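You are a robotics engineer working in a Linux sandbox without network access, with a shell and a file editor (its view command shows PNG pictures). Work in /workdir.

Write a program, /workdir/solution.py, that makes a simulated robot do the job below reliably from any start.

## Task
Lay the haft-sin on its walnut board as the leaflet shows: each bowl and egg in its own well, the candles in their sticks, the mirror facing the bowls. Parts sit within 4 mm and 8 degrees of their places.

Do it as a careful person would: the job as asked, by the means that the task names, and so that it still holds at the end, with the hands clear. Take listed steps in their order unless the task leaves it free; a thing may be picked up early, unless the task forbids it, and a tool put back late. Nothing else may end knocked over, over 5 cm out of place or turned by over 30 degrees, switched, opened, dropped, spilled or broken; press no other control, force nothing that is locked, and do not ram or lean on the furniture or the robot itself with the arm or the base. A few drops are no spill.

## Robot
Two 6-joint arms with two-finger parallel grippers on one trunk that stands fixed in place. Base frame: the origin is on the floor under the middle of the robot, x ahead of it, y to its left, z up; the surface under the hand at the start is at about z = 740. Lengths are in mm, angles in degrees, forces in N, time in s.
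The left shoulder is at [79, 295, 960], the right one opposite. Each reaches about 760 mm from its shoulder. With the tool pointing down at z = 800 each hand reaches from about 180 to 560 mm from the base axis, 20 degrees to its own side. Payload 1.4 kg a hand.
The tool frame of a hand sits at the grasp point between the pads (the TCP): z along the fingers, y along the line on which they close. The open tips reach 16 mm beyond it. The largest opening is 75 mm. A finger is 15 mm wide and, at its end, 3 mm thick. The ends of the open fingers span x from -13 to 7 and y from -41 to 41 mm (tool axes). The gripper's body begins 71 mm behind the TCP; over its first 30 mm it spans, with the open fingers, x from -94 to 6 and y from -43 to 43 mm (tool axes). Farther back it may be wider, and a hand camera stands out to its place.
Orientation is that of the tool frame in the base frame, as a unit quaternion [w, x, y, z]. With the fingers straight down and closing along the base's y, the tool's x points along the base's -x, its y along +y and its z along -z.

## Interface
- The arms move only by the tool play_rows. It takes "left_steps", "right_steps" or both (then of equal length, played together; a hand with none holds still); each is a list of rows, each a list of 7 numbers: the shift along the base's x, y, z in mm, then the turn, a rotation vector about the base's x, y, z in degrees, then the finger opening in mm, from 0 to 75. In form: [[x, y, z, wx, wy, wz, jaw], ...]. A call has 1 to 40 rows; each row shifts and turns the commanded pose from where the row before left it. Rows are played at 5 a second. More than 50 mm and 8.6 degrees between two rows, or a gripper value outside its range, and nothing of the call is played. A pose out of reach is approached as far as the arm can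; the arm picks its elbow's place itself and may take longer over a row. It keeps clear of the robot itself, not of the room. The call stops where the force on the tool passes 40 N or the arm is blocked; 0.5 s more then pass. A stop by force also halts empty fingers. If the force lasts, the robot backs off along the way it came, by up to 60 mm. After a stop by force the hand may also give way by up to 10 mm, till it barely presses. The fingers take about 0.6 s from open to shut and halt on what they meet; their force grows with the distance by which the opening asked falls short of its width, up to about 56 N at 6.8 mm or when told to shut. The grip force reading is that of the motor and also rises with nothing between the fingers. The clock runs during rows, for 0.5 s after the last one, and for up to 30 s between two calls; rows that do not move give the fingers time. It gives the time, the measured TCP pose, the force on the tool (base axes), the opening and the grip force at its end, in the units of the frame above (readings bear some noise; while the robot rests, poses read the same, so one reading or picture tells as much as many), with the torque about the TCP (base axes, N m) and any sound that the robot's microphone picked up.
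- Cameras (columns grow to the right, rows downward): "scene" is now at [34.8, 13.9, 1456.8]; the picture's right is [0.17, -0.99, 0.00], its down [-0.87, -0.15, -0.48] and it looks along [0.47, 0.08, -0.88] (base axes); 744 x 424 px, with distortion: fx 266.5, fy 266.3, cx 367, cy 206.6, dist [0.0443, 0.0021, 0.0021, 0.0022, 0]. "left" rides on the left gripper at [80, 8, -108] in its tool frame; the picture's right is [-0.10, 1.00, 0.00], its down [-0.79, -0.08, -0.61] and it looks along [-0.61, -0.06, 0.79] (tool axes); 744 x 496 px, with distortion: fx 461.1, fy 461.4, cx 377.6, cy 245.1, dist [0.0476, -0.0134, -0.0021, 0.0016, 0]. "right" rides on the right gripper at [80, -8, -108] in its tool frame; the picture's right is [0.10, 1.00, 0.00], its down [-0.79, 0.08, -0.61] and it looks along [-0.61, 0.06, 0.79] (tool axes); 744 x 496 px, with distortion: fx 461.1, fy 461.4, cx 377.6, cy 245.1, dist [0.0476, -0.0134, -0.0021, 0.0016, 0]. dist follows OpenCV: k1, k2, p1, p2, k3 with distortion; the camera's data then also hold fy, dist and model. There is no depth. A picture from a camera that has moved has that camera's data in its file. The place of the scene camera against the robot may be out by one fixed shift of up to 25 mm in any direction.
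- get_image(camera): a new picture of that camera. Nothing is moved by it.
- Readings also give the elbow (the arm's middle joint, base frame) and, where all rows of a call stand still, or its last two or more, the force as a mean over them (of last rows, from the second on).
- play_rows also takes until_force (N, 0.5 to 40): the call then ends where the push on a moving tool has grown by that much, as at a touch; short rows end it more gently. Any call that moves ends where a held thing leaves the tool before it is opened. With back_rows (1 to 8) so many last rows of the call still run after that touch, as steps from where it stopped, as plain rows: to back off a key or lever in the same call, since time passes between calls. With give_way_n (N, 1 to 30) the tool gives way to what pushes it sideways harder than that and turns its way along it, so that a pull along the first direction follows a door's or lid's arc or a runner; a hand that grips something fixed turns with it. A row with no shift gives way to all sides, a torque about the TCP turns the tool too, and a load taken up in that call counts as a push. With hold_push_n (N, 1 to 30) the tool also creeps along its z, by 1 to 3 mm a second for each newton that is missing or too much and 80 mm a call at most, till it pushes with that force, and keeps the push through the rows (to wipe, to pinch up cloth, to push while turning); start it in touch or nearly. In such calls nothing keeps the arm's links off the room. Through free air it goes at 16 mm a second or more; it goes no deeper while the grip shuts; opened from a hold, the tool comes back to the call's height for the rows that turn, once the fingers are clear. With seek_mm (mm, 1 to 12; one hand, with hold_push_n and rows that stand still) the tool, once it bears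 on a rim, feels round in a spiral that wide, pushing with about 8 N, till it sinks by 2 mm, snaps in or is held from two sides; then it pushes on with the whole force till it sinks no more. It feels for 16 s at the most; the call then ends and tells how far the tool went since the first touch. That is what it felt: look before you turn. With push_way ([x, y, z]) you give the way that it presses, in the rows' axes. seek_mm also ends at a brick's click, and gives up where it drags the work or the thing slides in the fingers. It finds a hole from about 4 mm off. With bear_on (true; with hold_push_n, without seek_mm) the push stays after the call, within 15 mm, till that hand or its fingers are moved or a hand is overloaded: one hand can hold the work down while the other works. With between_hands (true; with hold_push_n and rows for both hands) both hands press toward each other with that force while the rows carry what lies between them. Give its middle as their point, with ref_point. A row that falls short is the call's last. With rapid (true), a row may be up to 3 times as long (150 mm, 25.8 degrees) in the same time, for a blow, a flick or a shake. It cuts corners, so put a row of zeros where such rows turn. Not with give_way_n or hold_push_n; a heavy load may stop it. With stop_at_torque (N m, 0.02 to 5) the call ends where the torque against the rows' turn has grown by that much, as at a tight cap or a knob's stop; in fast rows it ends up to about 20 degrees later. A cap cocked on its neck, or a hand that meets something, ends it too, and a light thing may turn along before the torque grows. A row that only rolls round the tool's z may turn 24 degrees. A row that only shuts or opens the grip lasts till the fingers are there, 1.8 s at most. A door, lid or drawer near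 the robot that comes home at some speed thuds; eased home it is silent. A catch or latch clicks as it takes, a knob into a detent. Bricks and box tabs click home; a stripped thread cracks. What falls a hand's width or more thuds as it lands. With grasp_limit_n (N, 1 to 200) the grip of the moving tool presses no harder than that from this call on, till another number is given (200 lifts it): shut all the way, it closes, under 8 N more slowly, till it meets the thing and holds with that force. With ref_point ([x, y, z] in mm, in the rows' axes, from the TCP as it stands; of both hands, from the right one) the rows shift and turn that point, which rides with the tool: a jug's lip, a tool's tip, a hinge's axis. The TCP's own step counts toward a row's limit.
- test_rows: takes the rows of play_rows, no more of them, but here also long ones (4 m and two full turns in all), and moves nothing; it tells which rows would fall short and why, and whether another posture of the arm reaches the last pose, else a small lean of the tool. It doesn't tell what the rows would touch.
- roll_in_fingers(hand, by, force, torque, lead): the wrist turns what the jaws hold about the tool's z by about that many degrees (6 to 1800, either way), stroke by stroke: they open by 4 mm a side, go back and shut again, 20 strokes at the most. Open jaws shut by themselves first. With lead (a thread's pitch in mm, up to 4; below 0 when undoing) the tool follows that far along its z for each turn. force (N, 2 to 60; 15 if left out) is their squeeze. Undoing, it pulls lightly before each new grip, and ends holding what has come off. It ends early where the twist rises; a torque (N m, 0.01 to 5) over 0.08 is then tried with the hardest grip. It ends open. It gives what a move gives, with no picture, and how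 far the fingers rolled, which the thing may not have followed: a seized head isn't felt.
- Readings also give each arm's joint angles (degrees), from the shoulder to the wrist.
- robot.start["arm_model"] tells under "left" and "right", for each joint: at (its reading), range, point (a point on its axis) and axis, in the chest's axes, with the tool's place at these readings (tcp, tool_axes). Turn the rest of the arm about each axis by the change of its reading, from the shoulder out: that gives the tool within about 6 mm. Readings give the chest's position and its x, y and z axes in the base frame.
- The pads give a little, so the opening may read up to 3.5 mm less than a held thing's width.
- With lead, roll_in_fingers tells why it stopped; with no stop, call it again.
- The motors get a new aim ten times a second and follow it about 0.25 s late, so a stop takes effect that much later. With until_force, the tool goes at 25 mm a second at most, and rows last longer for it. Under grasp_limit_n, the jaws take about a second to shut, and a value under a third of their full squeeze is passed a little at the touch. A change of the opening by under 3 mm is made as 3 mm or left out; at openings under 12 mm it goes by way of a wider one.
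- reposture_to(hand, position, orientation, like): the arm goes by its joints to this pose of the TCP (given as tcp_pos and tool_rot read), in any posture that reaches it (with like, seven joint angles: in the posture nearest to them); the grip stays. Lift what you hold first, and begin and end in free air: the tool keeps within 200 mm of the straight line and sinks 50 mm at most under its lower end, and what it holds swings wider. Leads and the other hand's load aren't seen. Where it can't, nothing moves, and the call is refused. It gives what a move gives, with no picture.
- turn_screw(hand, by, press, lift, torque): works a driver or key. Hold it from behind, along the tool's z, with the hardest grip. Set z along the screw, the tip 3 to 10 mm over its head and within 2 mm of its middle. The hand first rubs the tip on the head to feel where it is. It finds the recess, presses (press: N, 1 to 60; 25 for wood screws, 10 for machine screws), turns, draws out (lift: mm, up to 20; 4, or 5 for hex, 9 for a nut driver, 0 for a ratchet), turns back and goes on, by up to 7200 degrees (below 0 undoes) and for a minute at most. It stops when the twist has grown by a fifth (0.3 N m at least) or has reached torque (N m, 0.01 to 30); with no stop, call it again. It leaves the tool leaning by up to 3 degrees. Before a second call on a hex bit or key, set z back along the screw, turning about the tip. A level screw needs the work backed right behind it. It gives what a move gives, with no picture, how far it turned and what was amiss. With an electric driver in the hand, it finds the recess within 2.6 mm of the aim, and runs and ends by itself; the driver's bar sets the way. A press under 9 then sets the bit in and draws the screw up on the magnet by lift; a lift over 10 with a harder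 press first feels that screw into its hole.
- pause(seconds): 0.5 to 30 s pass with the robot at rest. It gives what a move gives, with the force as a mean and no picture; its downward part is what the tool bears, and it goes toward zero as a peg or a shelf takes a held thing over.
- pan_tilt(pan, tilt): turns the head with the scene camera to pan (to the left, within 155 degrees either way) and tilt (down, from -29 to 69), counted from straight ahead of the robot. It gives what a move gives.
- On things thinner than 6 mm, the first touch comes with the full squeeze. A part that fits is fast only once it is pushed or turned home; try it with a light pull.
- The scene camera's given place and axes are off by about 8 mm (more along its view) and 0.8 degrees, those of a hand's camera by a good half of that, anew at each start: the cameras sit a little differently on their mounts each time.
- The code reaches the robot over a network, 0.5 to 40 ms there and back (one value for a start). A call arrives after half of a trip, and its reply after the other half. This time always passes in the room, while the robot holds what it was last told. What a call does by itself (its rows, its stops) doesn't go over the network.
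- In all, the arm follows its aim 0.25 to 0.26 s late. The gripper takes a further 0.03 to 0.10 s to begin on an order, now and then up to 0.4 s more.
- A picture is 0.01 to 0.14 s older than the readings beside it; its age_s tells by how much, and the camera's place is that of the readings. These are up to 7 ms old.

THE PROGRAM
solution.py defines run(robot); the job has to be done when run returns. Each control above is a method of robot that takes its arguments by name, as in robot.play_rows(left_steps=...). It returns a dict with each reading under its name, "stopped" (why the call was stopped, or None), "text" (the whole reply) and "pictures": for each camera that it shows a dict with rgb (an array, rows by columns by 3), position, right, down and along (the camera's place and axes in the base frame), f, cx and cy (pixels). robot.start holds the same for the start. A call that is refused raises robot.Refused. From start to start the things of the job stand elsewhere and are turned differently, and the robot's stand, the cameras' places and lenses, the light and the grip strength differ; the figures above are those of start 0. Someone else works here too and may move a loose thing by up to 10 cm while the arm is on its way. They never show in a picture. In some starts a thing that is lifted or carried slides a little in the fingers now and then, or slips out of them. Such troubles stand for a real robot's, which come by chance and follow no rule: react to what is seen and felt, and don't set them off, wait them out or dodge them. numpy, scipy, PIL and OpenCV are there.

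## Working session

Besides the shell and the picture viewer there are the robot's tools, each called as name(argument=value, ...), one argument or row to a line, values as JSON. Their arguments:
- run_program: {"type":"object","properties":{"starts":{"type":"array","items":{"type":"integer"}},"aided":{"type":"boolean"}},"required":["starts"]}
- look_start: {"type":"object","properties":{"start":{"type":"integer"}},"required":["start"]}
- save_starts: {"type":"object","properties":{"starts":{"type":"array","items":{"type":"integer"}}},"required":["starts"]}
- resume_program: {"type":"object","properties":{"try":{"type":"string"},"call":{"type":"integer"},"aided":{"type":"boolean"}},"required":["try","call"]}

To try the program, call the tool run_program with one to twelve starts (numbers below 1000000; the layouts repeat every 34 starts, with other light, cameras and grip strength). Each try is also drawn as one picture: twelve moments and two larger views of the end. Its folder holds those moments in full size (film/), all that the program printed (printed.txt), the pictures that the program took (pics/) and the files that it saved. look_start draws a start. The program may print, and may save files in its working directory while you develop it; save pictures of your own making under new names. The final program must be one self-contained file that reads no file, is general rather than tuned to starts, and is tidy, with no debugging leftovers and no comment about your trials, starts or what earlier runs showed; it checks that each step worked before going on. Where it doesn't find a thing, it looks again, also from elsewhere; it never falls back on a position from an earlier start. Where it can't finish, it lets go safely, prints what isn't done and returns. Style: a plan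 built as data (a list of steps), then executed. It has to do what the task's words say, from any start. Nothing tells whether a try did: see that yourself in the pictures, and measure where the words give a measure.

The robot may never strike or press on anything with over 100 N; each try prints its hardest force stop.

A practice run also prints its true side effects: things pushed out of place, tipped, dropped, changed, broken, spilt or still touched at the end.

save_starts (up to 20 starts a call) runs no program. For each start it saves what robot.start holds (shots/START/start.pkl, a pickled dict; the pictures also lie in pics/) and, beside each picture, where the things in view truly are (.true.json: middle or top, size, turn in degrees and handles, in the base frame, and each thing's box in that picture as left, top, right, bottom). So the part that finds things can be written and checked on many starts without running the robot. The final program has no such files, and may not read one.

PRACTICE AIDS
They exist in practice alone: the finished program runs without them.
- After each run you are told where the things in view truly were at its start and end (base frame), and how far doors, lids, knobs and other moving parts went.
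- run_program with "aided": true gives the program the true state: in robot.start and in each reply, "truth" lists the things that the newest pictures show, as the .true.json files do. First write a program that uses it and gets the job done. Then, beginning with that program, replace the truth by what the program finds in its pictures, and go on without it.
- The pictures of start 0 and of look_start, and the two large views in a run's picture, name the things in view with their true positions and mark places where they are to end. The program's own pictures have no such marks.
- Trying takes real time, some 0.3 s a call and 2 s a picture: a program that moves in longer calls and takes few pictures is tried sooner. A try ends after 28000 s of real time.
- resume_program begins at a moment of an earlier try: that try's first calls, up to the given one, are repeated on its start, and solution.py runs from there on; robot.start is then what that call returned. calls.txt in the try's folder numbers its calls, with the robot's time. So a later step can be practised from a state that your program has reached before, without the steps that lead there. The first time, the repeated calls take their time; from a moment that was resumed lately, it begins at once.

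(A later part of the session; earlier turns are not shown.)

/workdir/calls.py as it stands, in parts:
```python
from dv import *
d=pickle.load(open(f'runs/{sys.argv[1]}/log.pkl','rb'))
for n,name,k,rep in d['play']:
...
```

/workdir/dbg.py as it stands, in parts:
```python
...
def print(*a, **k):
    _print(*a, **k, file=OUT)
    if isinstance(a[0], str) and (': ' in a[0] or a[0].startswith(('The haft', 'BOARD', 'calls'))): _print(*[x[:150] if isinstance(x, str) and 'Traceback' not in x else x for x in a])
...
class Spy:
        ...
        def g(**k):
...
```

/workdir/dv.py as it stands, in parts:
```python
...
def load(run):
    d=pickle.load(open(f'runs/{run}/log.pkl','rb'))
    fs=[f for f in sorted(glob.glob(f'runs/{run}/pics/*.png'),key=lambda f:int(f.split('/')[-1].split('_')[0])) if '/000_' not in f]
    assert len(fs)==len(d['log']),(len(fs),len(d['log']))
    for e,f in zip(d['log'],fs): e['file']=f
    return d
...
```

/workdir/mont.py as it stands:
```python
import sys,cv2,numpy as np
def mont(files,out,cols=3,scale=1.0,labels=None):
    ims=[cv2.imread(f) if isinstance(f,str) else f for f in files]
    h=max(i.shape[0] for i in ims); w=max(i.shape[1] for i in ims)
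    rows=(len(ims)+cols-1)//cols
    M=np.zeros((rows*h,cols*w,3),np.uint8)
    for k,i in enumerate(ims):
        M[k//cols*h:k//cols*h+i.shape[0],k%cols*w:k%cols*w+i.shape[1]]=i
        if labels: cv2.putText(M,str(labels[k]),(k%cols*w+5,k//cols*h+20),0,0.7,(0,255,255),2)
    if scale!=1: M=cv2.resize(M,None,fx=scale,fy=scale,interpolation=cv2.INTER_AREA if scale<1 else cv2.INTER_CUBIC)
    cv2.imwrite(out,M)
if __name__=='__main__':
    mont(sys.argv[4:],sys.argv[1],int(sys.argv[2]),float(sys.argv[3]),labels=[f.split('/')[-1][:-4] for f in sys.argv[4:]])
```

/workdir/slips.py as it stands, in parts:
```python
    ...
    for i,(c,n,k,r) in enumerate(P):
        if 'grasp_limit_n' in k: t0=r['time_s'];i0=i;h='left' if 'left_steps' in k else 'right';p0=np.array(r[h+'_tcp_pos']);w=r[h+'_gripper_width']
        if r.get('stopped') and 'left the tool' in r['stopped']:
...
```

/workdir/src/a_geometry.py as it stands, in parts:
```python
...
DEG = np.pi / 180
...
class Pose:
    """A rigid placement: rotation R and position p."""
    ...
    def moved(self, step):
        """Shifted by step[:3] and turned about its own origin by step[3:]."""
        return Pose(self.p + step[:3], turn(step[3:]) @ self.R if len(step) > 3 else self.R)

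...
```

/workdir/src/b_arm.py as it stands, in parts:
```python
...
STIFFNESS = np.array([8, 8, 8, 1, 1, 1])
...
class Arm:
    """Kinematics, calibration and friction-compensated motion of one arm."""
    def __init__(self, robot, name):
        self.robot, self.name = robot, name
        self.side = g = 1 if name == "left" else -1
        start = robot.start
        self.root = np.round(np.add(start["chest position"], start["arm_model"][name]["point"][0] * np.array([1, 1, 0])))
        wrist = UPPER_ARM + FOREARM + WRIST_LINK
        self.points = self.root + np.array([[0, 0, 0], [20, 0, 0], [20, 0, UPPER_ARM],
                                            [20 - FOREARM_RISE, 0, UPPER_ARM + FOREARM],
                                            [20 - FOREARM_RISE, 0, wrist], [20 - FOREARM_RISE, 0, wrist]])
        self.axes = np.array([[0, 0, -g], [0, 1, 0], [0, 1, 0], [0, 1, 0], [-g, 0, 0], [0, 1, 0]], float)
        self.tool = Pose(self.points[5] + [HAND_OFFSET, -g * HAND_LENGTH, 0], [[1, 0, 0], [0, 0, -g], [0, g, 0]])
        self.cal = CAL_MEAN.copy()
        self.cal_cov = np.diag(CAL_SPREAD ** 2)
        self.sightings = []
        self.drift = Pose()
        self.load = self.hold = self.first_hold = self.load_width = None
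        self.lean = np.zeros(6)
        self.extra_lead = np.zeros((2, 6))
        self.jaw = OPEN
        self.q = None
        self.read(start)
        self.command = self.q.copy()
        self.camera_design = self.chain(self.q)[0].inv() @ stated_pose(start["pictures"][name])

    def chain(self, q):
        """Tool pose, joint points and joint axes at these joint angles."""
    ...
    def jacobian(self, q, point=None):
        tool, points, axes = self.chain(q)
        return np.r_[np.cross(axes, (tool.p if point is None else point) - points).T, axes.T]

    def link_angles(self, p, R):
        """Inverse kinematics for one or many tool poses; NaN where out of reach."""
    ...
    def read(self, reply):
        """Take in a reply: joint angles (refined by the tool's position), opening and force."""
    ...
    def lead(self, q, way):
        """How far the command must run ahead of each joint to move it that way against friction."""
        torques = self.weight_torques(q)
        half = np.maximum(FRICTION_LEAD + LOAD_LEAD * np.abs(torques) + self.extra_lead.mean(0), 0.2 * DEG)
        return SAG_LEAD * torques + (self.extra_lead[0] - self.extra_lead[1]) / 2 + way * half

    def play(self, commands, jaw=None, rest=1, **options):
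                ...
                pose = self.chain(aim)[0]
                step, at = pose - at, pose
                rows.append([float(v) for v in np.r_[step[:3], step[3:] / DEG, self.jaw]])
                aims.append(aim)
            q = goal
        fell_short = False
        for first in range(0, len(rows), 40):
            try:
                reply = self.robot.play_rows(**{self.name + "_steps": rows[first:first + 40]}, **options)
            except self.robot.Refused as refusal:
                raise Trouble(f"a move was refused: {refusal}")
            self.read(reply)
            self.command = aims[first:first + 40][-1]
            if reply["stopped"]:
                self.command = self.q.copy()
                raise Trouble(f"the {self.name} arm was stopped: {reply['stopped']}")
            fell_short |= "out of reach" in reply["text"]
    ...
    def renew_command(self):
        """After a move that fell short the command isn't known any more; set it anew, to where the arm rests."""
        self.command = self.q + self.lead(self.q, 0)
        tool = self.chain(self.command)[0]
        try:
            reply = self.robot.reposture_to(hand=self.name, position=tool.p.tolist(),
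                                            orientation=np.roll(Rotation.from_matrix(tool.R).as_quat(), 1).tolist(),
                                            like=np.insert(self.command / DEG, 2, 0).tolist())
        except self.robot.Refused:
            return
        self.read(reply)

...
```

```bash
cd /workdir; export OMP_NUM_THREADS=1; cat > weigh.py <<'EOF'
from dv import *
rows=[]
for f in sorted(glob.glob(f'runs/{sys.argv[1]}/log.pkl')):
    d=pickle.load(open(f,'rb'))
    class Rb: start=d['start']
    A={h:Arm(Rb,h) for h in('left','right')};C={h:a.chain(a.q)[0] for h,a in A.items()}
    pics={e['call']:e for e in d['log']}
    for c,n,k,r in d['play']:
        if n=='reposture_to':
            h=k['hand'];C[h]=Pose(k['position'],Rotation.from_quat(np.roll(k['orientation'],-1)).as_matrix());A[h].read(r);continue
        if n!='play_rows': continue
        h='left' if 'left_steps' in k else 'right';a=A[h];hist=[C[h]]
        for s in k[h+'_steps']: C[h]=C[h].moved(np.r_[s[:3],np.array(s[3:6])*DEG]);hist.append(C[h])
        q0=a.q;a.read(r)
        if r['stopped']: C[h]=a.chain(a.q)[0];continue
        e=pics.get(c+1)
        if not e or len(hist)<6 or e['tag'].split()[0] not in('carry','look_at','pick','aim') : continue
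        if e['load'] is not None and e['tag'].split()[0] not in('carry',): continue
        cq,cb=(a.link_angles(t.p,t.R) for t in(hist[-1],hist[-4]));way=np.sign(cq-cb)*(np.abs(cq-cb)>.25*DEG)*(np.sign(a.q-q0)==np.sign(cq-cb))*(np.abs(a.q-q0)>DEG)
        kind=e['things'][e['load']][0] if e['load'] is not None else None
        ex=cq-a.q-a.lead(a.q,way);lev=a.jacobian(a.q)[2]/1000/(STIFFNESS*10)
        for j in(1,2,3):
            if way[j] and abs(ex[j])<4*DEG: rows.append((f+h+str(j)+str(way[j]),kind,ex[j],lev[j],j,way[j]))
G=sorted({r[0] for r in rows});K=sorted({r[1] for r in rows if r[1]})
for js in((1,2,3),(1,),(2,),(3,)):
    R=[r for r in rows if r[4] in js];X=np.zeros((len(R),len(G)+len(K)));y=np.array([r[2] for r in R])
    for i,r in enumerate(R):
        X[i,G.index(r[0])]=1
        if r[1]: X[i,len(G)+K.index(r[1])]=r[3]
    w=np.linalg.lstsq(X,y,rcond=None)[0];print(js,len(R),'rms',(np.std(X@w-y)/DEG).round(2),{k:round(float(x),2) for k,x in zip(K,w[len(G):])})
    if len(js)==1:
        for s in('1.0','-1.0'): v=np.array([w[i] for i,g in enumerate(G) if g.endswith(str(js[0])+s)])/DEG;print('    way',s,'mean',v.mean().round(2),'sd',v.std().round(2))
EOF
python3 weigh.py '028*'; grep -n -E '^(==|grasp|FOUND|foot:|Putting|refit|coins:|right stick:|STOP)' runs/028_start325/log.txt | sed -n '5,75p' | sed 's/Grip(width=//; s/height=//; s/depth=//; s/headings=//; s/cost=//; s/spare=//' | cut -c1-120
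```

```text
(1, 2, 3) 3720 rms 0.33 {'apple': 0.9, 'candle': 0.09, 'coins': 1.28, 'foot': 1.91, 'garlic': 0.95, 'mirror': 0.86, 'pink egg': 0.29, 'samanu': 0.66, 'senjed': 0.54, 'sprouts': 0.73, 'stick': 1.53, 'sumac': 0.61, 'yellow egg': 0.3}
(1,) 1154 rms 0.28 {'apple': 0.78, 'candle': -0.03, 'coins': 1.41, 'foot': 1.39, 'garlic': 1.19, 'mirror': 0.86, 'pink egg': 0.28, 'samanu': 0.5, 'senjed': 0.33, 'sprouts': 0.43, 'stick': 1.4, 'sumac': 0.51, 'yellow egg': 0.12}
    way 1.0 mean 0.26 sd 0.18
    way -1.0 mean -0.13 sd 0.23
(2,) 1356 rms 0.35 {'apple': 1.57, 'candle': 0.22, 'coins': 1.48, 'foot': 1.51, 'garlic': 1.0, 'mirror': 1.09, 'pink egg': 1.27, 'samanu': 1.47, 'senjed': 1.42, 'sprouts': 1.13, 'stick': 1.31, 'sumac': 1.21, 'yellow egg': 1.52}
    way 1.0 mean 0.0 sd 0.18
    way -1.0 mean -0.07 sd 0.22
(3,) 1210 rms 0.34 {'apple': 0.77, 'candle': 0.1, 'coins': 0.7, 'foot': 2.27, 'garlic': 0.51, 'mirror': 0.86, 'pink egg': 0.01, 'samanu': 0.55, 'senjed': 0.36, 'sprouts': 0.78, 'stick': 1.61, 'sumac': -0.04, 'yellow egg': 0.01}
    way 1.0 mean 0.02 sd 0.23
    way -1.0 mean -0.14 sd 0.22
108:FOUND stick [  -8.5 -228.5   20.7] 14.266680999236888 0.7840366972477064
112:FOUND stick [  -8.  -228.4   19.6] 14.319397685305209 0.746378132118451
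113:== left stick stick right 15 26.6, 57, 4, None, 0, 20) stopover 0 0
115:refit stick [ 1.   2.  -0.8] [-0. -0.  0.] 0.77
116:grasp stick [-0.3 -0.1  0.4] [ 0.   0.2 -0.1] 0.35 26.6
171:== left stick stick left 25 26.6, 57, 4, None, 0, 20) left stick 0 1
173:refit stick [-0.   0.6 -0.1] [-0. -0. -0.] 0.78
174:grasp stick [-0.5 -0.1 -1. ] [-0.3  0.2 -0. ] 0.75 26.3
227:== right stick stick right 35 26.6, 57, 4, None, 0, 20) right stick 0 3
229:refit stick [-0.5  0.   0.3] [0.1 0.  0.3] 0.8
230:grasp stick [0.4 0.1 1.2] [-0.2 -0.6 -0.4] 0.98 26.6
241:STOPPED 183 stopped in row 6 (right hand): the held thing left the tool; the commanded pose is now the measured one
242:right stick: the right arm was stopped: stopped in row 6 (right hand): the held thing left the tool; the commanded p
247:FOUND stick [  21.8 -224.6   -2.6] 92.11108037076981 0.832230474665206
252:FOUND stick [  22.1 -224.6   -3.4] 91.56924795441692 0.8411406844106464
253:== right stick yellow egg right 20 38.5, 36, 4, None, 0, 20) stopover 0 0
255:refit yellow egg [-1.   0.2  0.2] [ 0. -0.  0.] 0.87
256:grasp yellow egg [-0.   0.9  0.5] [-0.1 -0.3  0.1] 0.91 37.0
291:== right stick foot right 30 49.6, 20.5, 10, (0, 180), 0, 20) stopover 0 2
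293:refit foot [ 1.   0.3 -0.3] [-0. -0. -0.] 0.9
294:grasp foot [ 1.3 -0.   0.6] [-0.  -0.5  0.1] 1.65 49.6
322:== right stick stick right 65 26.6, 57, 4, None, 0, 20) right stick 0 35
324:refit stick [-0.4  0.6 -0.7] [ 2.9 -0.9  0.8] 0.88
325:grasp stick [ 1.8 -0.2  2. ] [ 0.2 -0.3 -0.4] 1.65 26.6
393:== foot yellow egg right 20 38.5, 36, 4, None, 0, 20) stopover 0 0
395:refit yellow egg [-0.2 -0.2  0.3] [ 0. -0. -0.] 0.79
396:grasp yellow egg [ 0.4  1.4 -0.5] [ 0.3 -0.1 -0.1] 1.5 37.0
429:== foot foot right 30 49.6, 20.5, 10, (0, 180), 0, 20) stopover 0 3
431:refit foot [5.  2.1 2. ] [-0. -0.  8.] 0.74
432:grasp foot [-0.1 -0.6 -0.3] [-0.  -0.5 -0.2] 0.91 54.0
433:foot: the grip missed the foot; trying again
437:FOUND foot [  55.1 -403.6   -5.1] 6.78966350443702 0.8969377990430623
441:FOUND foot [  54.  -403.6   -3.3] 6.723869136319388 0.865170068027211
442:== foot foot right 30 49.6, 20.5, 10, (0, 180), 0, 20) stopover 0 9
444:refit foot [ 1.  -0.5  0.4] [-1.   0.3 -1.1] 0.95
445:grasp foot [-0.1  0.2 -0.6] [-0.1 -0.2 -0.1] 1.25 49.6
491:== foot foot left 40 49.6, 20.5, 10, (0, 180), 0, 20) foot 0 7
493:refit foot [ 0.4 -0.  -0.1] [-0.  -0.  -0.4] 0.95
494:grasp foot [ 1.4  1.1 -0. ] [-0.5 -0.1  0.1] 1.22 54.4
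495:foot: the grip missed the foot; trying again
499:FOUND foot [-39.2 -80.1   9.8] 3.318118258856101 0.9062921348314608
503:FOUND foot [-40.1 -79.3  11.4] 2.468582806257125 0.91289972899729
504:== foot foot left 40 49.6, 20.5, 10, (0, 180), 0, 20) foot 0 13
506:refit foot [ 1.7  0.1 -0.3] [ 0.   0.  -0.5] 0.78
507:grasp foot [ 1.  -0.3  1.8] [-0.3 -0.4  0.1] 0.52 49.6
523:foot: the foot isn't seen to come up; trying again
536:Putting back the foot: the foot isn't seen to come up
540:FOUND foot [-80.7 -40.   11.8] 0.0 0.9151785714285714
546:FOUND foot [-80.6 -39.9  11.5] 2.3364727539291135 0.8676139410187667
547:== foot foot left 40 49.6, 20.5, 10, (0, 180), 0, 20) foot 0 19
549:refit foot [ 1.4 -0.2 -0.2] [ 0.  0. -1.] 0.78
550:grasp foot [ 0.7 -0.6  1.3] [-0.3 -0.2  0.1] 1.41 50.0
553:STOPPED 473 stopped in row 4 (left hand): the held thing left the tool; the commanded pose is now the measured one
554:foot: the left arm was stopped: stopped in row 4 (left hand): the held thing left the tool; the commanded pose is no
558:FOUND foot [-84.5 -38.8   8.1] 4.027690646850791 0.9117514124293786
564:FOUND foot [-86.4 -37.3  11.8] 0.0 0.9301123965581127
565:== foot foot right 45 49.6, 20.5, 10, (0, 180), 0, 20) foot 0 23
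567:refit foot [ 0.7  0.  -0.4] [0.  0.  0.2] 0.95
568:grasp foot [ 1.1 -0.6  0.2] [ 0.4 -0.3 -0.1] 1.23 50.0
586:foot: there is no free way; trying again
604:FOUND foot [-82.5 -36.1  11.8] 0.0 0.9552591717233705
608:FOUND foot [-83.  -36.6  11.8] 0.0 0.9295454545454545
609:== foot foot left 40 49.6, 20.5, 10, (0, 180), 0, 20) foot 0 24
611:refit foot [ 1.  -0.2 -0.5] [-0.   0.   0.1] 0.9
612:grasp foot [-0.8  0.1 -1.5] [-0.2 -0.2 -0.3] 1.47 54.4
613:foot: the grip missed the foot; trying again
617:FOUND foot [-82.8 -37.3  11.8] 0.0 0.9598214285714286
623:FOUND foot [-83.1 -37.1  11.8] 0.0 0.9478197674418605
624:foot: too many tries have failed
625:== left candle candle right 65 16, 65, 7, None, 2, 20) left candle 0 14
627:refit candle [ 0.2 -1.5  0.4] [-0. -0.  0.] 1.0
```

```bash
cd /workdir && wc -l src/*.py && cat src/a_geometry.py src/b_arm.py
```

```text
   115 src/a_geometry.py
   324 src/b_arm.py
   278 src/c_view.py
   164 src/d_shapes.py
   131 src/e_fit.py
   145 src/f_table.py
   147 src/g_find.py
   303 src/h_plan.py
   511 src/i_job.py
  2118 total
from collections import Counter, namedtuple
from copy import copy
from functools import cached_property
from itertools import chain

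import cv2
import numpy as np
from scipy.ndimage import gaussian_filter1d, maximum_filter1d
from scipy.sparse import coo_matrix
from scipy.sparse.csgraph import dijkstra
from scipy.spatial import ConvexHull
from scipy.spatial.transform import Rotation

# ---------------------------------------------------------------- geometry

DEG = np.pi / 180
UP = np.array([0.0, 0.0, 1.0])
TRAY_Z, BOARD_Z = 744.0, 762.0


class Trouble(Exception):
    """A step did not work as planned."""


def attempt(what, action, *arguments):
    """Do something; if it fails, say so and give false."""
    try:
        action(*arguments)
        return True
    except Trouble as trouble:
        print(f"{what}: {trouble}")
        return False


def norm(v, **kw):
    return np.linalg.norm(v, **kw)


def unit(v):
    return v / np.maximum(norm(v, axis=-1, keepdims=True), 1e-9)


def skew(v):
    return np.array([[0, -v[2], v[1]], [v[2], 0, -v[0]], [-v[1], v[0], 0.0]])


def turn(v):
    """Rotation matrix of a rotation vector (radians)."""
    angle, k = norm(v), skew(v)
    if angle < 1e-9:
        return np.eye(3) + k
    return np.eye(3) + np.sin(angle) / angle * k + (1 - np.cos(angle)) / angle ** 2 * k @ k


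def wrap(angle, period=2 * np.pi):
    return (angle + period / 2) % period - period / 2


class Pose:
    """A rigid placement: rotation R and position p."""

    def __init__(self, p=(0, 0, 0), R=None):
        self.p = np.array(p, float)
        self.R = np.eye(3) if R is None else np.array(R, float)

    @staticmethod
    def upright(p, yaw=0.0):
        return Pose(p, turn(UP * yaw))

    def __matmul__(self, other):
        return Pose(self.R @ other.p + self.p, self.R @ other.R)

    def __call__(self, points):
        return np.asarray(points, float) @ self.R.T + self.p

    def __sub__(self, other):
        """Shift and rotation vector that lead from other to self."""
        return np.r_[self.p - other.p, Rotation.from_matrix(self.R @ other.R.T).as_rotvec()]

    def inv(self):
        return Pose(-self.R.T @ self.p, self.R.T)

    def local(self, points):
        return (np.asarray(points, float) - self.p) @ self.R

    def moved(self, step):
        """Shifted by step[:3] and turned about its own origin by step[3:]."""
        return Pose(self.p + step[:3], turn(step[3:]) @ self.R if len(step) > 3 else self.R)

    def raised(self, height):
        return Pose(self.p + UP * height, self.R)

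    @property
    def yaw(self):
        return np.arctan2(self.R[1, 0], self.R[0, 0])

    @property
    def tilt(self):
        return np.arccos(np.clip(self.R[2, 2], -1, 1))


def tool_axes(pitch, heading):
    """Tool axes with level jaws; the fingers point down, swung by pitch toward heading."""
    pitch, heading = np.broadcast_arrays(pitch, heading)
    ahead = np.stack([np.cos(heading), np.sin(heading), 0 * heading], -1)
    s, c = np.sin(pitch)[..., None], np.cos(pitch)[..., None]
    x, z = -c * ahead - s * UP, s * ahead - c * UP
    return np.stack([x, np.cross(z, x), z], -1)


def spread(shift, angle):
    """Covariance of a pose that is uncertain by so many mm and degrees."""
    return np.diag(np.r_[np.ones(3) * shift, np.ones(3) * angle * DEG] ** 2)


# ---------------------------------------------------------------- the arms

# Joint ranges, cut short where the arm would stretch out straight or swing against the trunk.
JOINT_LOW = np.array([-148, -88, 30, -88, 2, -118]) * DEG
JOINT_HIGH = np.array([70, 118, 175, 88, 178, 118]) * DEG
UPPER_ARM, FOREARM, FOREARM_RISE, WRIST_LINK, HAND_LENGTH, HAND_OFFSET = 264, 245, 60, 74, 166.4, 44
# How far a joint's command must run ahead of it: for friction, for friction per N m of load, and for sag per N m.
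FRICTION_LEAD = np.array([0.45, 0.9, 1.0, 1.15, 1.0, 0.8]) * DEG
LOAD_LEAD = np.array([0, .055, 0, 0, 0, 0]) * DEG
SAG_LEAD = np.array([0, -.035, -.04, 0, 0, 0]) * DEG
STIFFNESS = np.array([8, 8, 8, 1, 1, 1])
# Balls round the hand's camera and fingers (tool frame, radius), for keeping clear of the robot itself.
HAND_BALLS = np.array([[86, 0, -121, 27], [-15, 34, -14, 31], [-15, -34, -14, 31], [-4, 50, -60, 22], [-4, -50, -60, 22]])
OPEN = 75.0

# Unknowns of an arm's calibration, with their likely values and spreads.
ZERO, SAG, PLAY, CAMERA, MOUNT = slice(0, 6), slice(6, 12), slice(12, 18), slice(18, 24), slice(24, 30)
CAL_MEAN = np.r_[np.zeros(6), np.array([0, .05, .2, .2, .2, 0]) * DEG,
                 np.array([-.2, -.07, -.02, -.04, -.12, -.08]) * DEG, np.zeros(12)]
CAL_SPREAD = np.r_[np.full(6, 2.2 * DEG), np.array([.01, .06, .15, .3, .3, .01]) * DEG, np.full(6, .05 * DEG),
                   np.full(3, 5.0), np.full(3, .5 * DEG), [20, 20, 5], np.array([.4, .9, .5]) * DEG]


class Arm:
    """Kinematics, calibration and friction-compensated motion of one arm."""

    def __init__(self, robot, name):
        self.robot, self.name = robot, name
        self.side = g = 1 if name == "left" else -1
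        start = robot.start
        self.root = np.round(np.add(start["chest position"], start["arm_model"][name]["point"][0] * np.array([1, 1, 0])))
        wrist = UPPER_ARM + FOREARM + WRIST_LINK
        self.points = self.root + np.array([[0, 0, 0], [20, 0, 0], [20, 0, UPPER_ARM],
                                            [20 - FOREARM_RISE, 0, UPPER_ARM + FOREARM],
                                            [20 - FOREARM_RISE, 0, wrist], [20 - FOREARM_RISE, 0, wrist]])
        self.axes = np.array([[0, 0, -g], [0, 1, 0], [0, 1, 0], [0, 1, 0], [-g, 0, 0], [0, 1, 0]], float)
        self.tool = Pose(self.points[5] + [HAND_OFFSET, -g * HAND_LENGTH, 0], [[1, 0, 0], [0, 0, -g], [0, g, 0]])
        self.cal = CAL_MEAN.copy()
        self.cal_cov = np.diag(CAL_SPREAD ** 2)
        self.sightings = []
        self.drift = Pose()
        self.load = self.hold = self.first_hold = self.load_width = None
        self.lean = np.zeros(6)
        self.extra_lead = np.zeros((2, 6))
        self.jaw = OPEN
        self.q = None
        self.read(start)
        self.command = self.q.copy()
        self.camera_design = self.chain(self.q)[0].inv() @ stated_pose(start["pictures"][name])

    def chain(self, q):
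        """Tool pose, joint points and joint axes at these joint angles."""
        link, points, axes = Pose(), [], []
        for point, axis, angle in zip(self.points, self.axes, q):
            points.append(link(point))
            axes.append(link.R @ axis)
            rotation = turn(axis * angle)
            link = link @ Pose(point - rotation @ point, rotation)
        return link @ self.tool, np.array(points), np.array(axes)

    def jacobian(self, q, point=None):
        tool, points, axes = self.chain(q)
        return np.r_[np.cross(axes, (tool.p if point is None else point) - points).T, axes.T]

    def link_angles(self, p, R):
        """Inverse kinematics for one or many tool poses; NaN where out of reach."""
        x, y, z = R[..., 0], R[..., 1], R[..., 2]
        w = p - HAND_LENGTH * z - HAND_OFFSET * x - self.root
        swing = np.arctan2(w[..., 1], w[..., 0])
        out = np.stack([np.cos(swing), np.sin(swing), 0 * swing], -1)
        pitch = np.arctan2((z * out).sum(-1), z[..., 2]) % (2 * np.pi)
        r = np.hypot(w[..., 0], w[..., 1]) - 20 - WRIST_LINK * np.sin(pitch)
        h = w[..., 2] - WRIST_LINK * np.cos(pitch)
        fore = np.hypot(FOREARM, FOREARM_RISE)
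        c = (r * r + h * h - UPPER_ARM ** 2 - fore ** 2) / (2 * UPPER_ARM * fore)
        bend = np.arccos(np.where(np.abs(c) <= 1, c, np.nan))
        shoulder = np.arctan2(r, h) - np.arctan2(fore * np.sin(bend), UPPER_ARM + fore * c)
        elbow = bend + np.arctan2(FOREARM_RISE, FOREARM)
        across = np.arccos(np.clip(-self.side * (z * np.cross(UP, out)).sum(-1), -1, 1))
        u = np.cos(pitch)[..., None] * out - np.sin(pitch)[..., None] * UP
        roll = np.arctan2(self.side * (u * y).sum(-1), (u * x).sum(-1))
        return np.stack([-self.side * swing, shoulder, elbow, pitch - shoulder - elbow, across, roll], -1)

    def weight_torques(self, q):
        """Rough torques of the arm's own weight on its joints (N m)."""
        s1, s2, s3 = np.moveaxis(np.sin(np.cumsum(q[..., 1:4], -1) - np.array([0, .24, 0])), -1, 0)
        wrist = 0.25 * s3 * (4 + 2.6 * np.sin(q[..., 4]))
        elbow = wrist + 5.1 * s2
        sideways = 0.63 * np.cos(q[..., 4]) * -np.cos(q[..., 1:4].sum(-1))
        return np.stack([0 * s1, elbow + 8.4 * s1, elbow, wrist, sideways, 0 * s1], -1)

    def link_errors(self, q, lean):
        return self.cal[ZERO] + self.cal[SAG] * self.weight_torques(q) + self.cal[PLAY] * lean

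    @property
    def mount(self):
        rotation = turn(self.cal[MOUNT][3:])
        return self.drift @ Pose(self.root - rotation @ self.root + self.cal[MOUNT][:3], rotation)

    @property
    def camera_mount(self):
        return self.camera_design.moved(self.cal[CAMERA])

    def pose(self, q=None, lean=None):
        """Where the tool truly is at these motor angles."""
        q = self.q if q is None else q
        return self.mount @ self.chain(q + self.link_errors(q, self.lean if lean is None else lean))[0]

    def camera(self, q, lean):
        """True pose of the hand camera and its derivative by the calibration."""
        mount = self.mount
        tool, points, axes = self.chain(q + self.link_errors(q, lean))
        tool, points, axes = mount @ tool, mount(points), axes @ mount.R.T
        camera = tool @ self.camera_mount
        joints = np.r_[np.cross(axes, camera.p - points).T, axes.T]
        by_mount = np.eye(6)
        by_mount[:3, 3:] = -skew(camera.p - self.root)
        return camera, np.c_[joints, joints * self.weight_torques(q), joints * lean,
                             np.kron(np.eye(2), tool.R), by_mount]

    def solve(self, p, R, lean=0.0):
        """Motor angles that truly bring the tool to one or many poses."""
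        mount = self.mount
        links = self.link_angles(mount.local(p), mount.R.T @ R)
        return links - self.link_errors(links - self.cal[ZERO], lean)

    def body_gap(self, q):
        """Least distance (mm) of the hand from the robot's platform and from its own shoulder, at one or many motor angles."""
        balls = self.tool(HAND_BALLS[:, :3])
        for pivot, axis, angle in zip(self.points[::-1], self.axes[::-1], np.moveaxis(q, -1, 0)[::-1, ..., None, None]):
            along = pivot + ((balls - pivot) @ axis)[..., None] * axis
            balls = along + np.cos(angle) * (balls - along) + np.sin(angle) * (balls - along) @ skew(axis).T
        x, y, z = np.moveaxis(balls - self.root, -1, 0)
        platform = norm(np.maximum([x - 98, self.side * y - 128, z + 102], 0), axis=0)
        column, shoulder = np.hypot(np.hypot(x, y), np.maximum(z, 0)) - 42, norm([x, y, z], axis=0) - 63
        return (np.minimum.reduce([platform, column, shoulder]) - HAND_BALLS[:, 3]).min(-1)

    def room(self, q):
        """About how many degrees the joints can turn before a limit or the body stops them; negative if out of reach."""
        to_limits = np.minimum(q - JOINT_LOW, JOINT_HIGH - q).min(-1) / DEG
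        return np.nan_to_num(np.minimum(to_limits, (self.body_gap(q) - 12) / 1.5), nan=-99.0)

    def read(self, reply):
        """Take in a reply: joint angles (refined by the tool's position), opening and force."""
        q = np.delete(reply[self.name + "_joint angles"], 2) * DEG
        slope = self.jacobian(q)[:3]
        miss = reply[self.name + "_tcp_pos"] - self.chain(q)[0].p
        q = q + slope.T @ np.linalg.solve(slope @ slope.T + np.eye(3) * (0.08 / (0.04 * DEG)) ** 2, miss)
        if self.q is not None:
            self.lean = np.clip(self.lean + (q - self.q) / (0.2 * DEG), -1, 1)
        self.q = q
        self.width = reply[self.name + "_gripper_width"]
        self.force = np.array(reply.get(self.name + "_mean force", reply[self.name + "_wrist_force"]))

    def lead(self, q, way):
        """How far the command must run ahead of each joint to move it that way against friction."""
        torques = self.weight_torques(q)
        half = np.maximum(FRICTION_LEAD + LOAD_LEAD * np.abs(torques) + self.extra_lead.mean(0), 0.2 * DEG)
        return SAG_LEAD * torques + (self.extra_lead[0] - self.extra_lead[1]) / 2 + way * half

    def play(self, commands, jaw=None, rest=1, **options):
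        """Send joint commands, one a row, as the tool steps that bring them about."""
        self.jaw = self.jaw if jaw is None else float(np.clip(jaw, 0, OPEN))
        rows, aims = [], []
        q, at = self.command, self.chain(self.command)[0]
        for goal in list(commands) + [commands[-1] if len(commands) else q] * rest:
            goal = np.clip(goal, JOINT_LOW - np.array([-1, -1, 5, -1, -1, -1]) * DEG, JOINT_HIGH - DEG)
            step = self.chain(goal)[0] - at
            count = int(max(norm(step[:3]) / 44, norm(step[3:]) / (7.5 * DEG))) + 1
            for aim in np.linspace(q, goal, count + 1)[1:]:
                pose = self.chain(aim)[0]
                step, at = pose - at, pose
                rows.append([float(v) for v in np.r_[step[:3], step[3:] / DEG, self.jaw]])
                aims.append(aim)
            q = goal
        fell_short = False
        for first in range(0, len(rows), 40):
            try:
                reply = self.robot.play_rows(**{self.name + "_steps": rows[first:first + 40]}, **options)
            except self.robot.Refused as refusal:
                raise Trouble(f"a move was refused: {refusal}")
            self.read(reply)
            self.command = aims[first:first + 40][-1]
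            if reply["stopped"]:
                self.command = self.q.copy()
                raise Trouble(f"the {self.name} arm was stopped: {reply['stopped']}")
            fell_short |= "out of reach" in reply["text"]
        if fell_short:
            left_over = norm(self.chain(self.command)[0].p - self.chain(self.q)[0].p)
            self.renew_command()
            if left_over > 25:
                raise Trouble(f"the {self.name} arm fell short")

    def renew_command(self):
        """After a move that fell short the command isn't known any more; set it anew, to where the arm rests."""
        self.command = self.q + self.lead(self.q, 0)
        tool = self.chain(self.command)[0]
        try:
            reply = self.robot.reposture_to(hand=self.name, position=tool.p.tolist(),
                                            orientation=np.roll(Rotation.from_matrix(tool.R).as_quat(), 1).tolist(),
                                            like=np.insert(self.command / DEG, 2, 0).tolist())
        except self.robot.Refused:
            return
        self.read(reply)

    def follow(self, path, stride=12.0, jaw=None):
        """Move along motor angles by about `stride` mm a row (one value, or one for each point), easing in and out."""
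        strides = np.broadcast_to(stride, len(path))
        path = np.array([self.q] + list(path))
        if not np.isfinite(path).all():
            raise Trouble("a pose is out of reach")
        tips = np.array([self.chain(q)[0].p for q in path])
        legs = np.maximum(norm(np.diff(tips, axis=0), axis=1), 200 * np.abs(np.diff(path, axis=0)).max(1)) + 1e-6
        along = np.r_[0, np.cumsum(legs)]
        marks = [0.0]
        while marks[-1] < along[-1]:
            ease = 3 + 0.6 * min(marks[-1] + 6, along[-1] - marks[-1])
            allowed = (strides + 0.35 * np.abs(along[1:] - marks[-1])).min()
            marks.append(min(along[-1], marks[-1] + min(allowed, ease)))
        stops = np.array([np.interp(marks, along, column) for column in path.T]).T
        commands, held, way = [], self.q, np.zeros(6)
        for q in stops[1:]:
            moving = np.abs(q - held) > 0.06 * DEG
            way, held = np.where(moving, np.sign(q - held), way), np.where(moving, q, held)
            commands.append(q + self.lead(q, way))
        before = self.q
        self.play(commands, jaw)
        self.learn_friction(before, way, 0.3)

    def learn_friction(self, before, way, gain):
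        """Joints that have just slid show how much lead they need."""
        slid = (self.q - before) * way > 0.2 * DEG
        miss = np.clip((self.command - self.q - self.lead(self.q, way)) * way, -DEG, DEG) * gain
        self.extra_lead += miss * slid * np.array([way > 0, way < 0])
        self.extra_lead = np.clip(self.extra_lead, -DEG, DEG)

    def nudge(self, change, learn=0.3, load=0.0):
        """Move the joints by small angles. A joint that rests is first brought near to sliding; one not needed is eased.

        `load` is the lead that each joint needs besides, to keep up a push."""
        way = np.sign(change) * (np.abs(change) > 0.05 * DEG)
        ahead, middle = self.command - self.q, self.lead(self.q, 0) + load
        taut = way * np.maximum(ahead * way, (middle + 0.8 * (self.lead(self.q, way) - self.lead(self.q, 0))) * way)
        aim = self.q + np.where(way == 0, middle + 0.75 * (ahead - middle), taut + change)
        before = self.q
        self.play(np.linspace(self.command, aim, 2 + int(np.abs(aim - self.command).max() / (0.8 * DEG)))[1:])
        self.learn_friction(before, way, learn)

    def correction(self, miss, point, weights):
        """Joint changes that shift a carried point and turn the tool by `miss`, as weighted by a matrix."""
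        slope = weights @ self.jacobian(self.q + self.cal[ZERO], self.mount.local(point))
        effort = np.diag(np.array([30, 60, 50, 25, 15, 3.0]) ** 2)
        change = np.linalg.solve(slope.T @ slope + effort, slope.T @ weights @ miss)
        return change - self.cal[PLAY] * (np.clip(self.lean + change / (0.2 * DEG), -1, 1) - self.lean)

    def settle(self, goal, weights, tolerance, frame=Pose(), tries=10):
        """Close the loop on the joint readings until a frame that the tool carries is at the goal; gives the error left."""
        for count in range(tries + 1):
            now = self.pose() @ frame
            error = norm(weights @ (goal - now))
            if error < tolerance * (1 + count / tries) or count == tries:
                break
            self.nudge(self.correction(goal - now, now.p, weights))
        if error > 5:
            self.renew_command()
        return error

    def holding(self):
        return self.load is not None and abs(self.width - self.load_width) < 5

    def load_pose(self):
        return self.pose() @ self.hold

    def shoulder_arc(self, point):
        """How a carried point shifts and turns for each mm that the shoulder alone lifts it, and the angle that takes."""
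        arc = self.jacobian(self.q + self.cal[ZERO], self.mount.local(point))[:, 1]
        return arc / arc[2], 1 / arc[2]

    def giving(self, point):
        """How the joints give for each mm that a push from below lifts a carried point."""
        levers = self.jacobian(self.q + self.cal[ZERO], self.mount.local(point))[2]
        return levers / STIFFNESS / (levers / STIFFNESS @ levers)

    def strain(self):
        """How far (mm) the command lies below the tool, beyond what friction explains."""
        ahead = self.command - self.q
        return -self.jacobian(self.q)[2] @ (ahead - np.clip(ahead, self.lead(self.q, -1), self.lead(self.q, 1)))

    def set_jaw(self, opening, **options):
        """Open or shut the fingers while the joints rest."""
        self.play(np.linspace(self.command, self.q + self.lead(self.q, 0), 3)[1:])
        self.play([], opening, 3, **options)

    def climb(self, pose, level):
        """Motor angles from a pose up to a level, drawing in toward the shoulder where the reach runs out."""
        path, p = [self.solve(pose.p, pose.R)], pose.p
        inward = unit((self.root - p) * [1, 1, 0])
        for z in np.linspace(p[2], level, int((level - p[2]) / 15) + 2)[1:]:
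            options = np.r_[p[:2], z] + np.r_[0:40:4, -4:-20:-4][:, None] * inward
            angles = self.solve(options, np.tile(pose.R, (len(options), 1, 1)))
            good = np.nonzero(self.room(angles) > min(4, self.room(path[0]) - 0.5))[0]
            if not len(good):
                break
            p = options[good[0]]
            path.append(angles[good[0]])
        return path

    def bearing(self, point):
        return np.arctan2(point[1] - self.root[1], point[0] - self.root[0])

    def line(self, goal, start=None):
        """Motor angles along a straight line of the tool."""
        start = start or self.pose()
        step = goal - start
        count = int(max(norm(step[:3]) / 12, norm(step[3:]) / (4 * DEG))) + 1
        poses = [start.moved(step * k / count) for k in range(1, count + 1)]
        return self.solve(np.array([t.p for t in poses]), np.array([t.R for t in poses]), self.lean)


def stated_pose(picture):
    u, _, v = np.linalg.svd(np.array([picture["right"], picture["down"], picture["along"]]).T)
    return Pose(picture["position"], u @ v)
```

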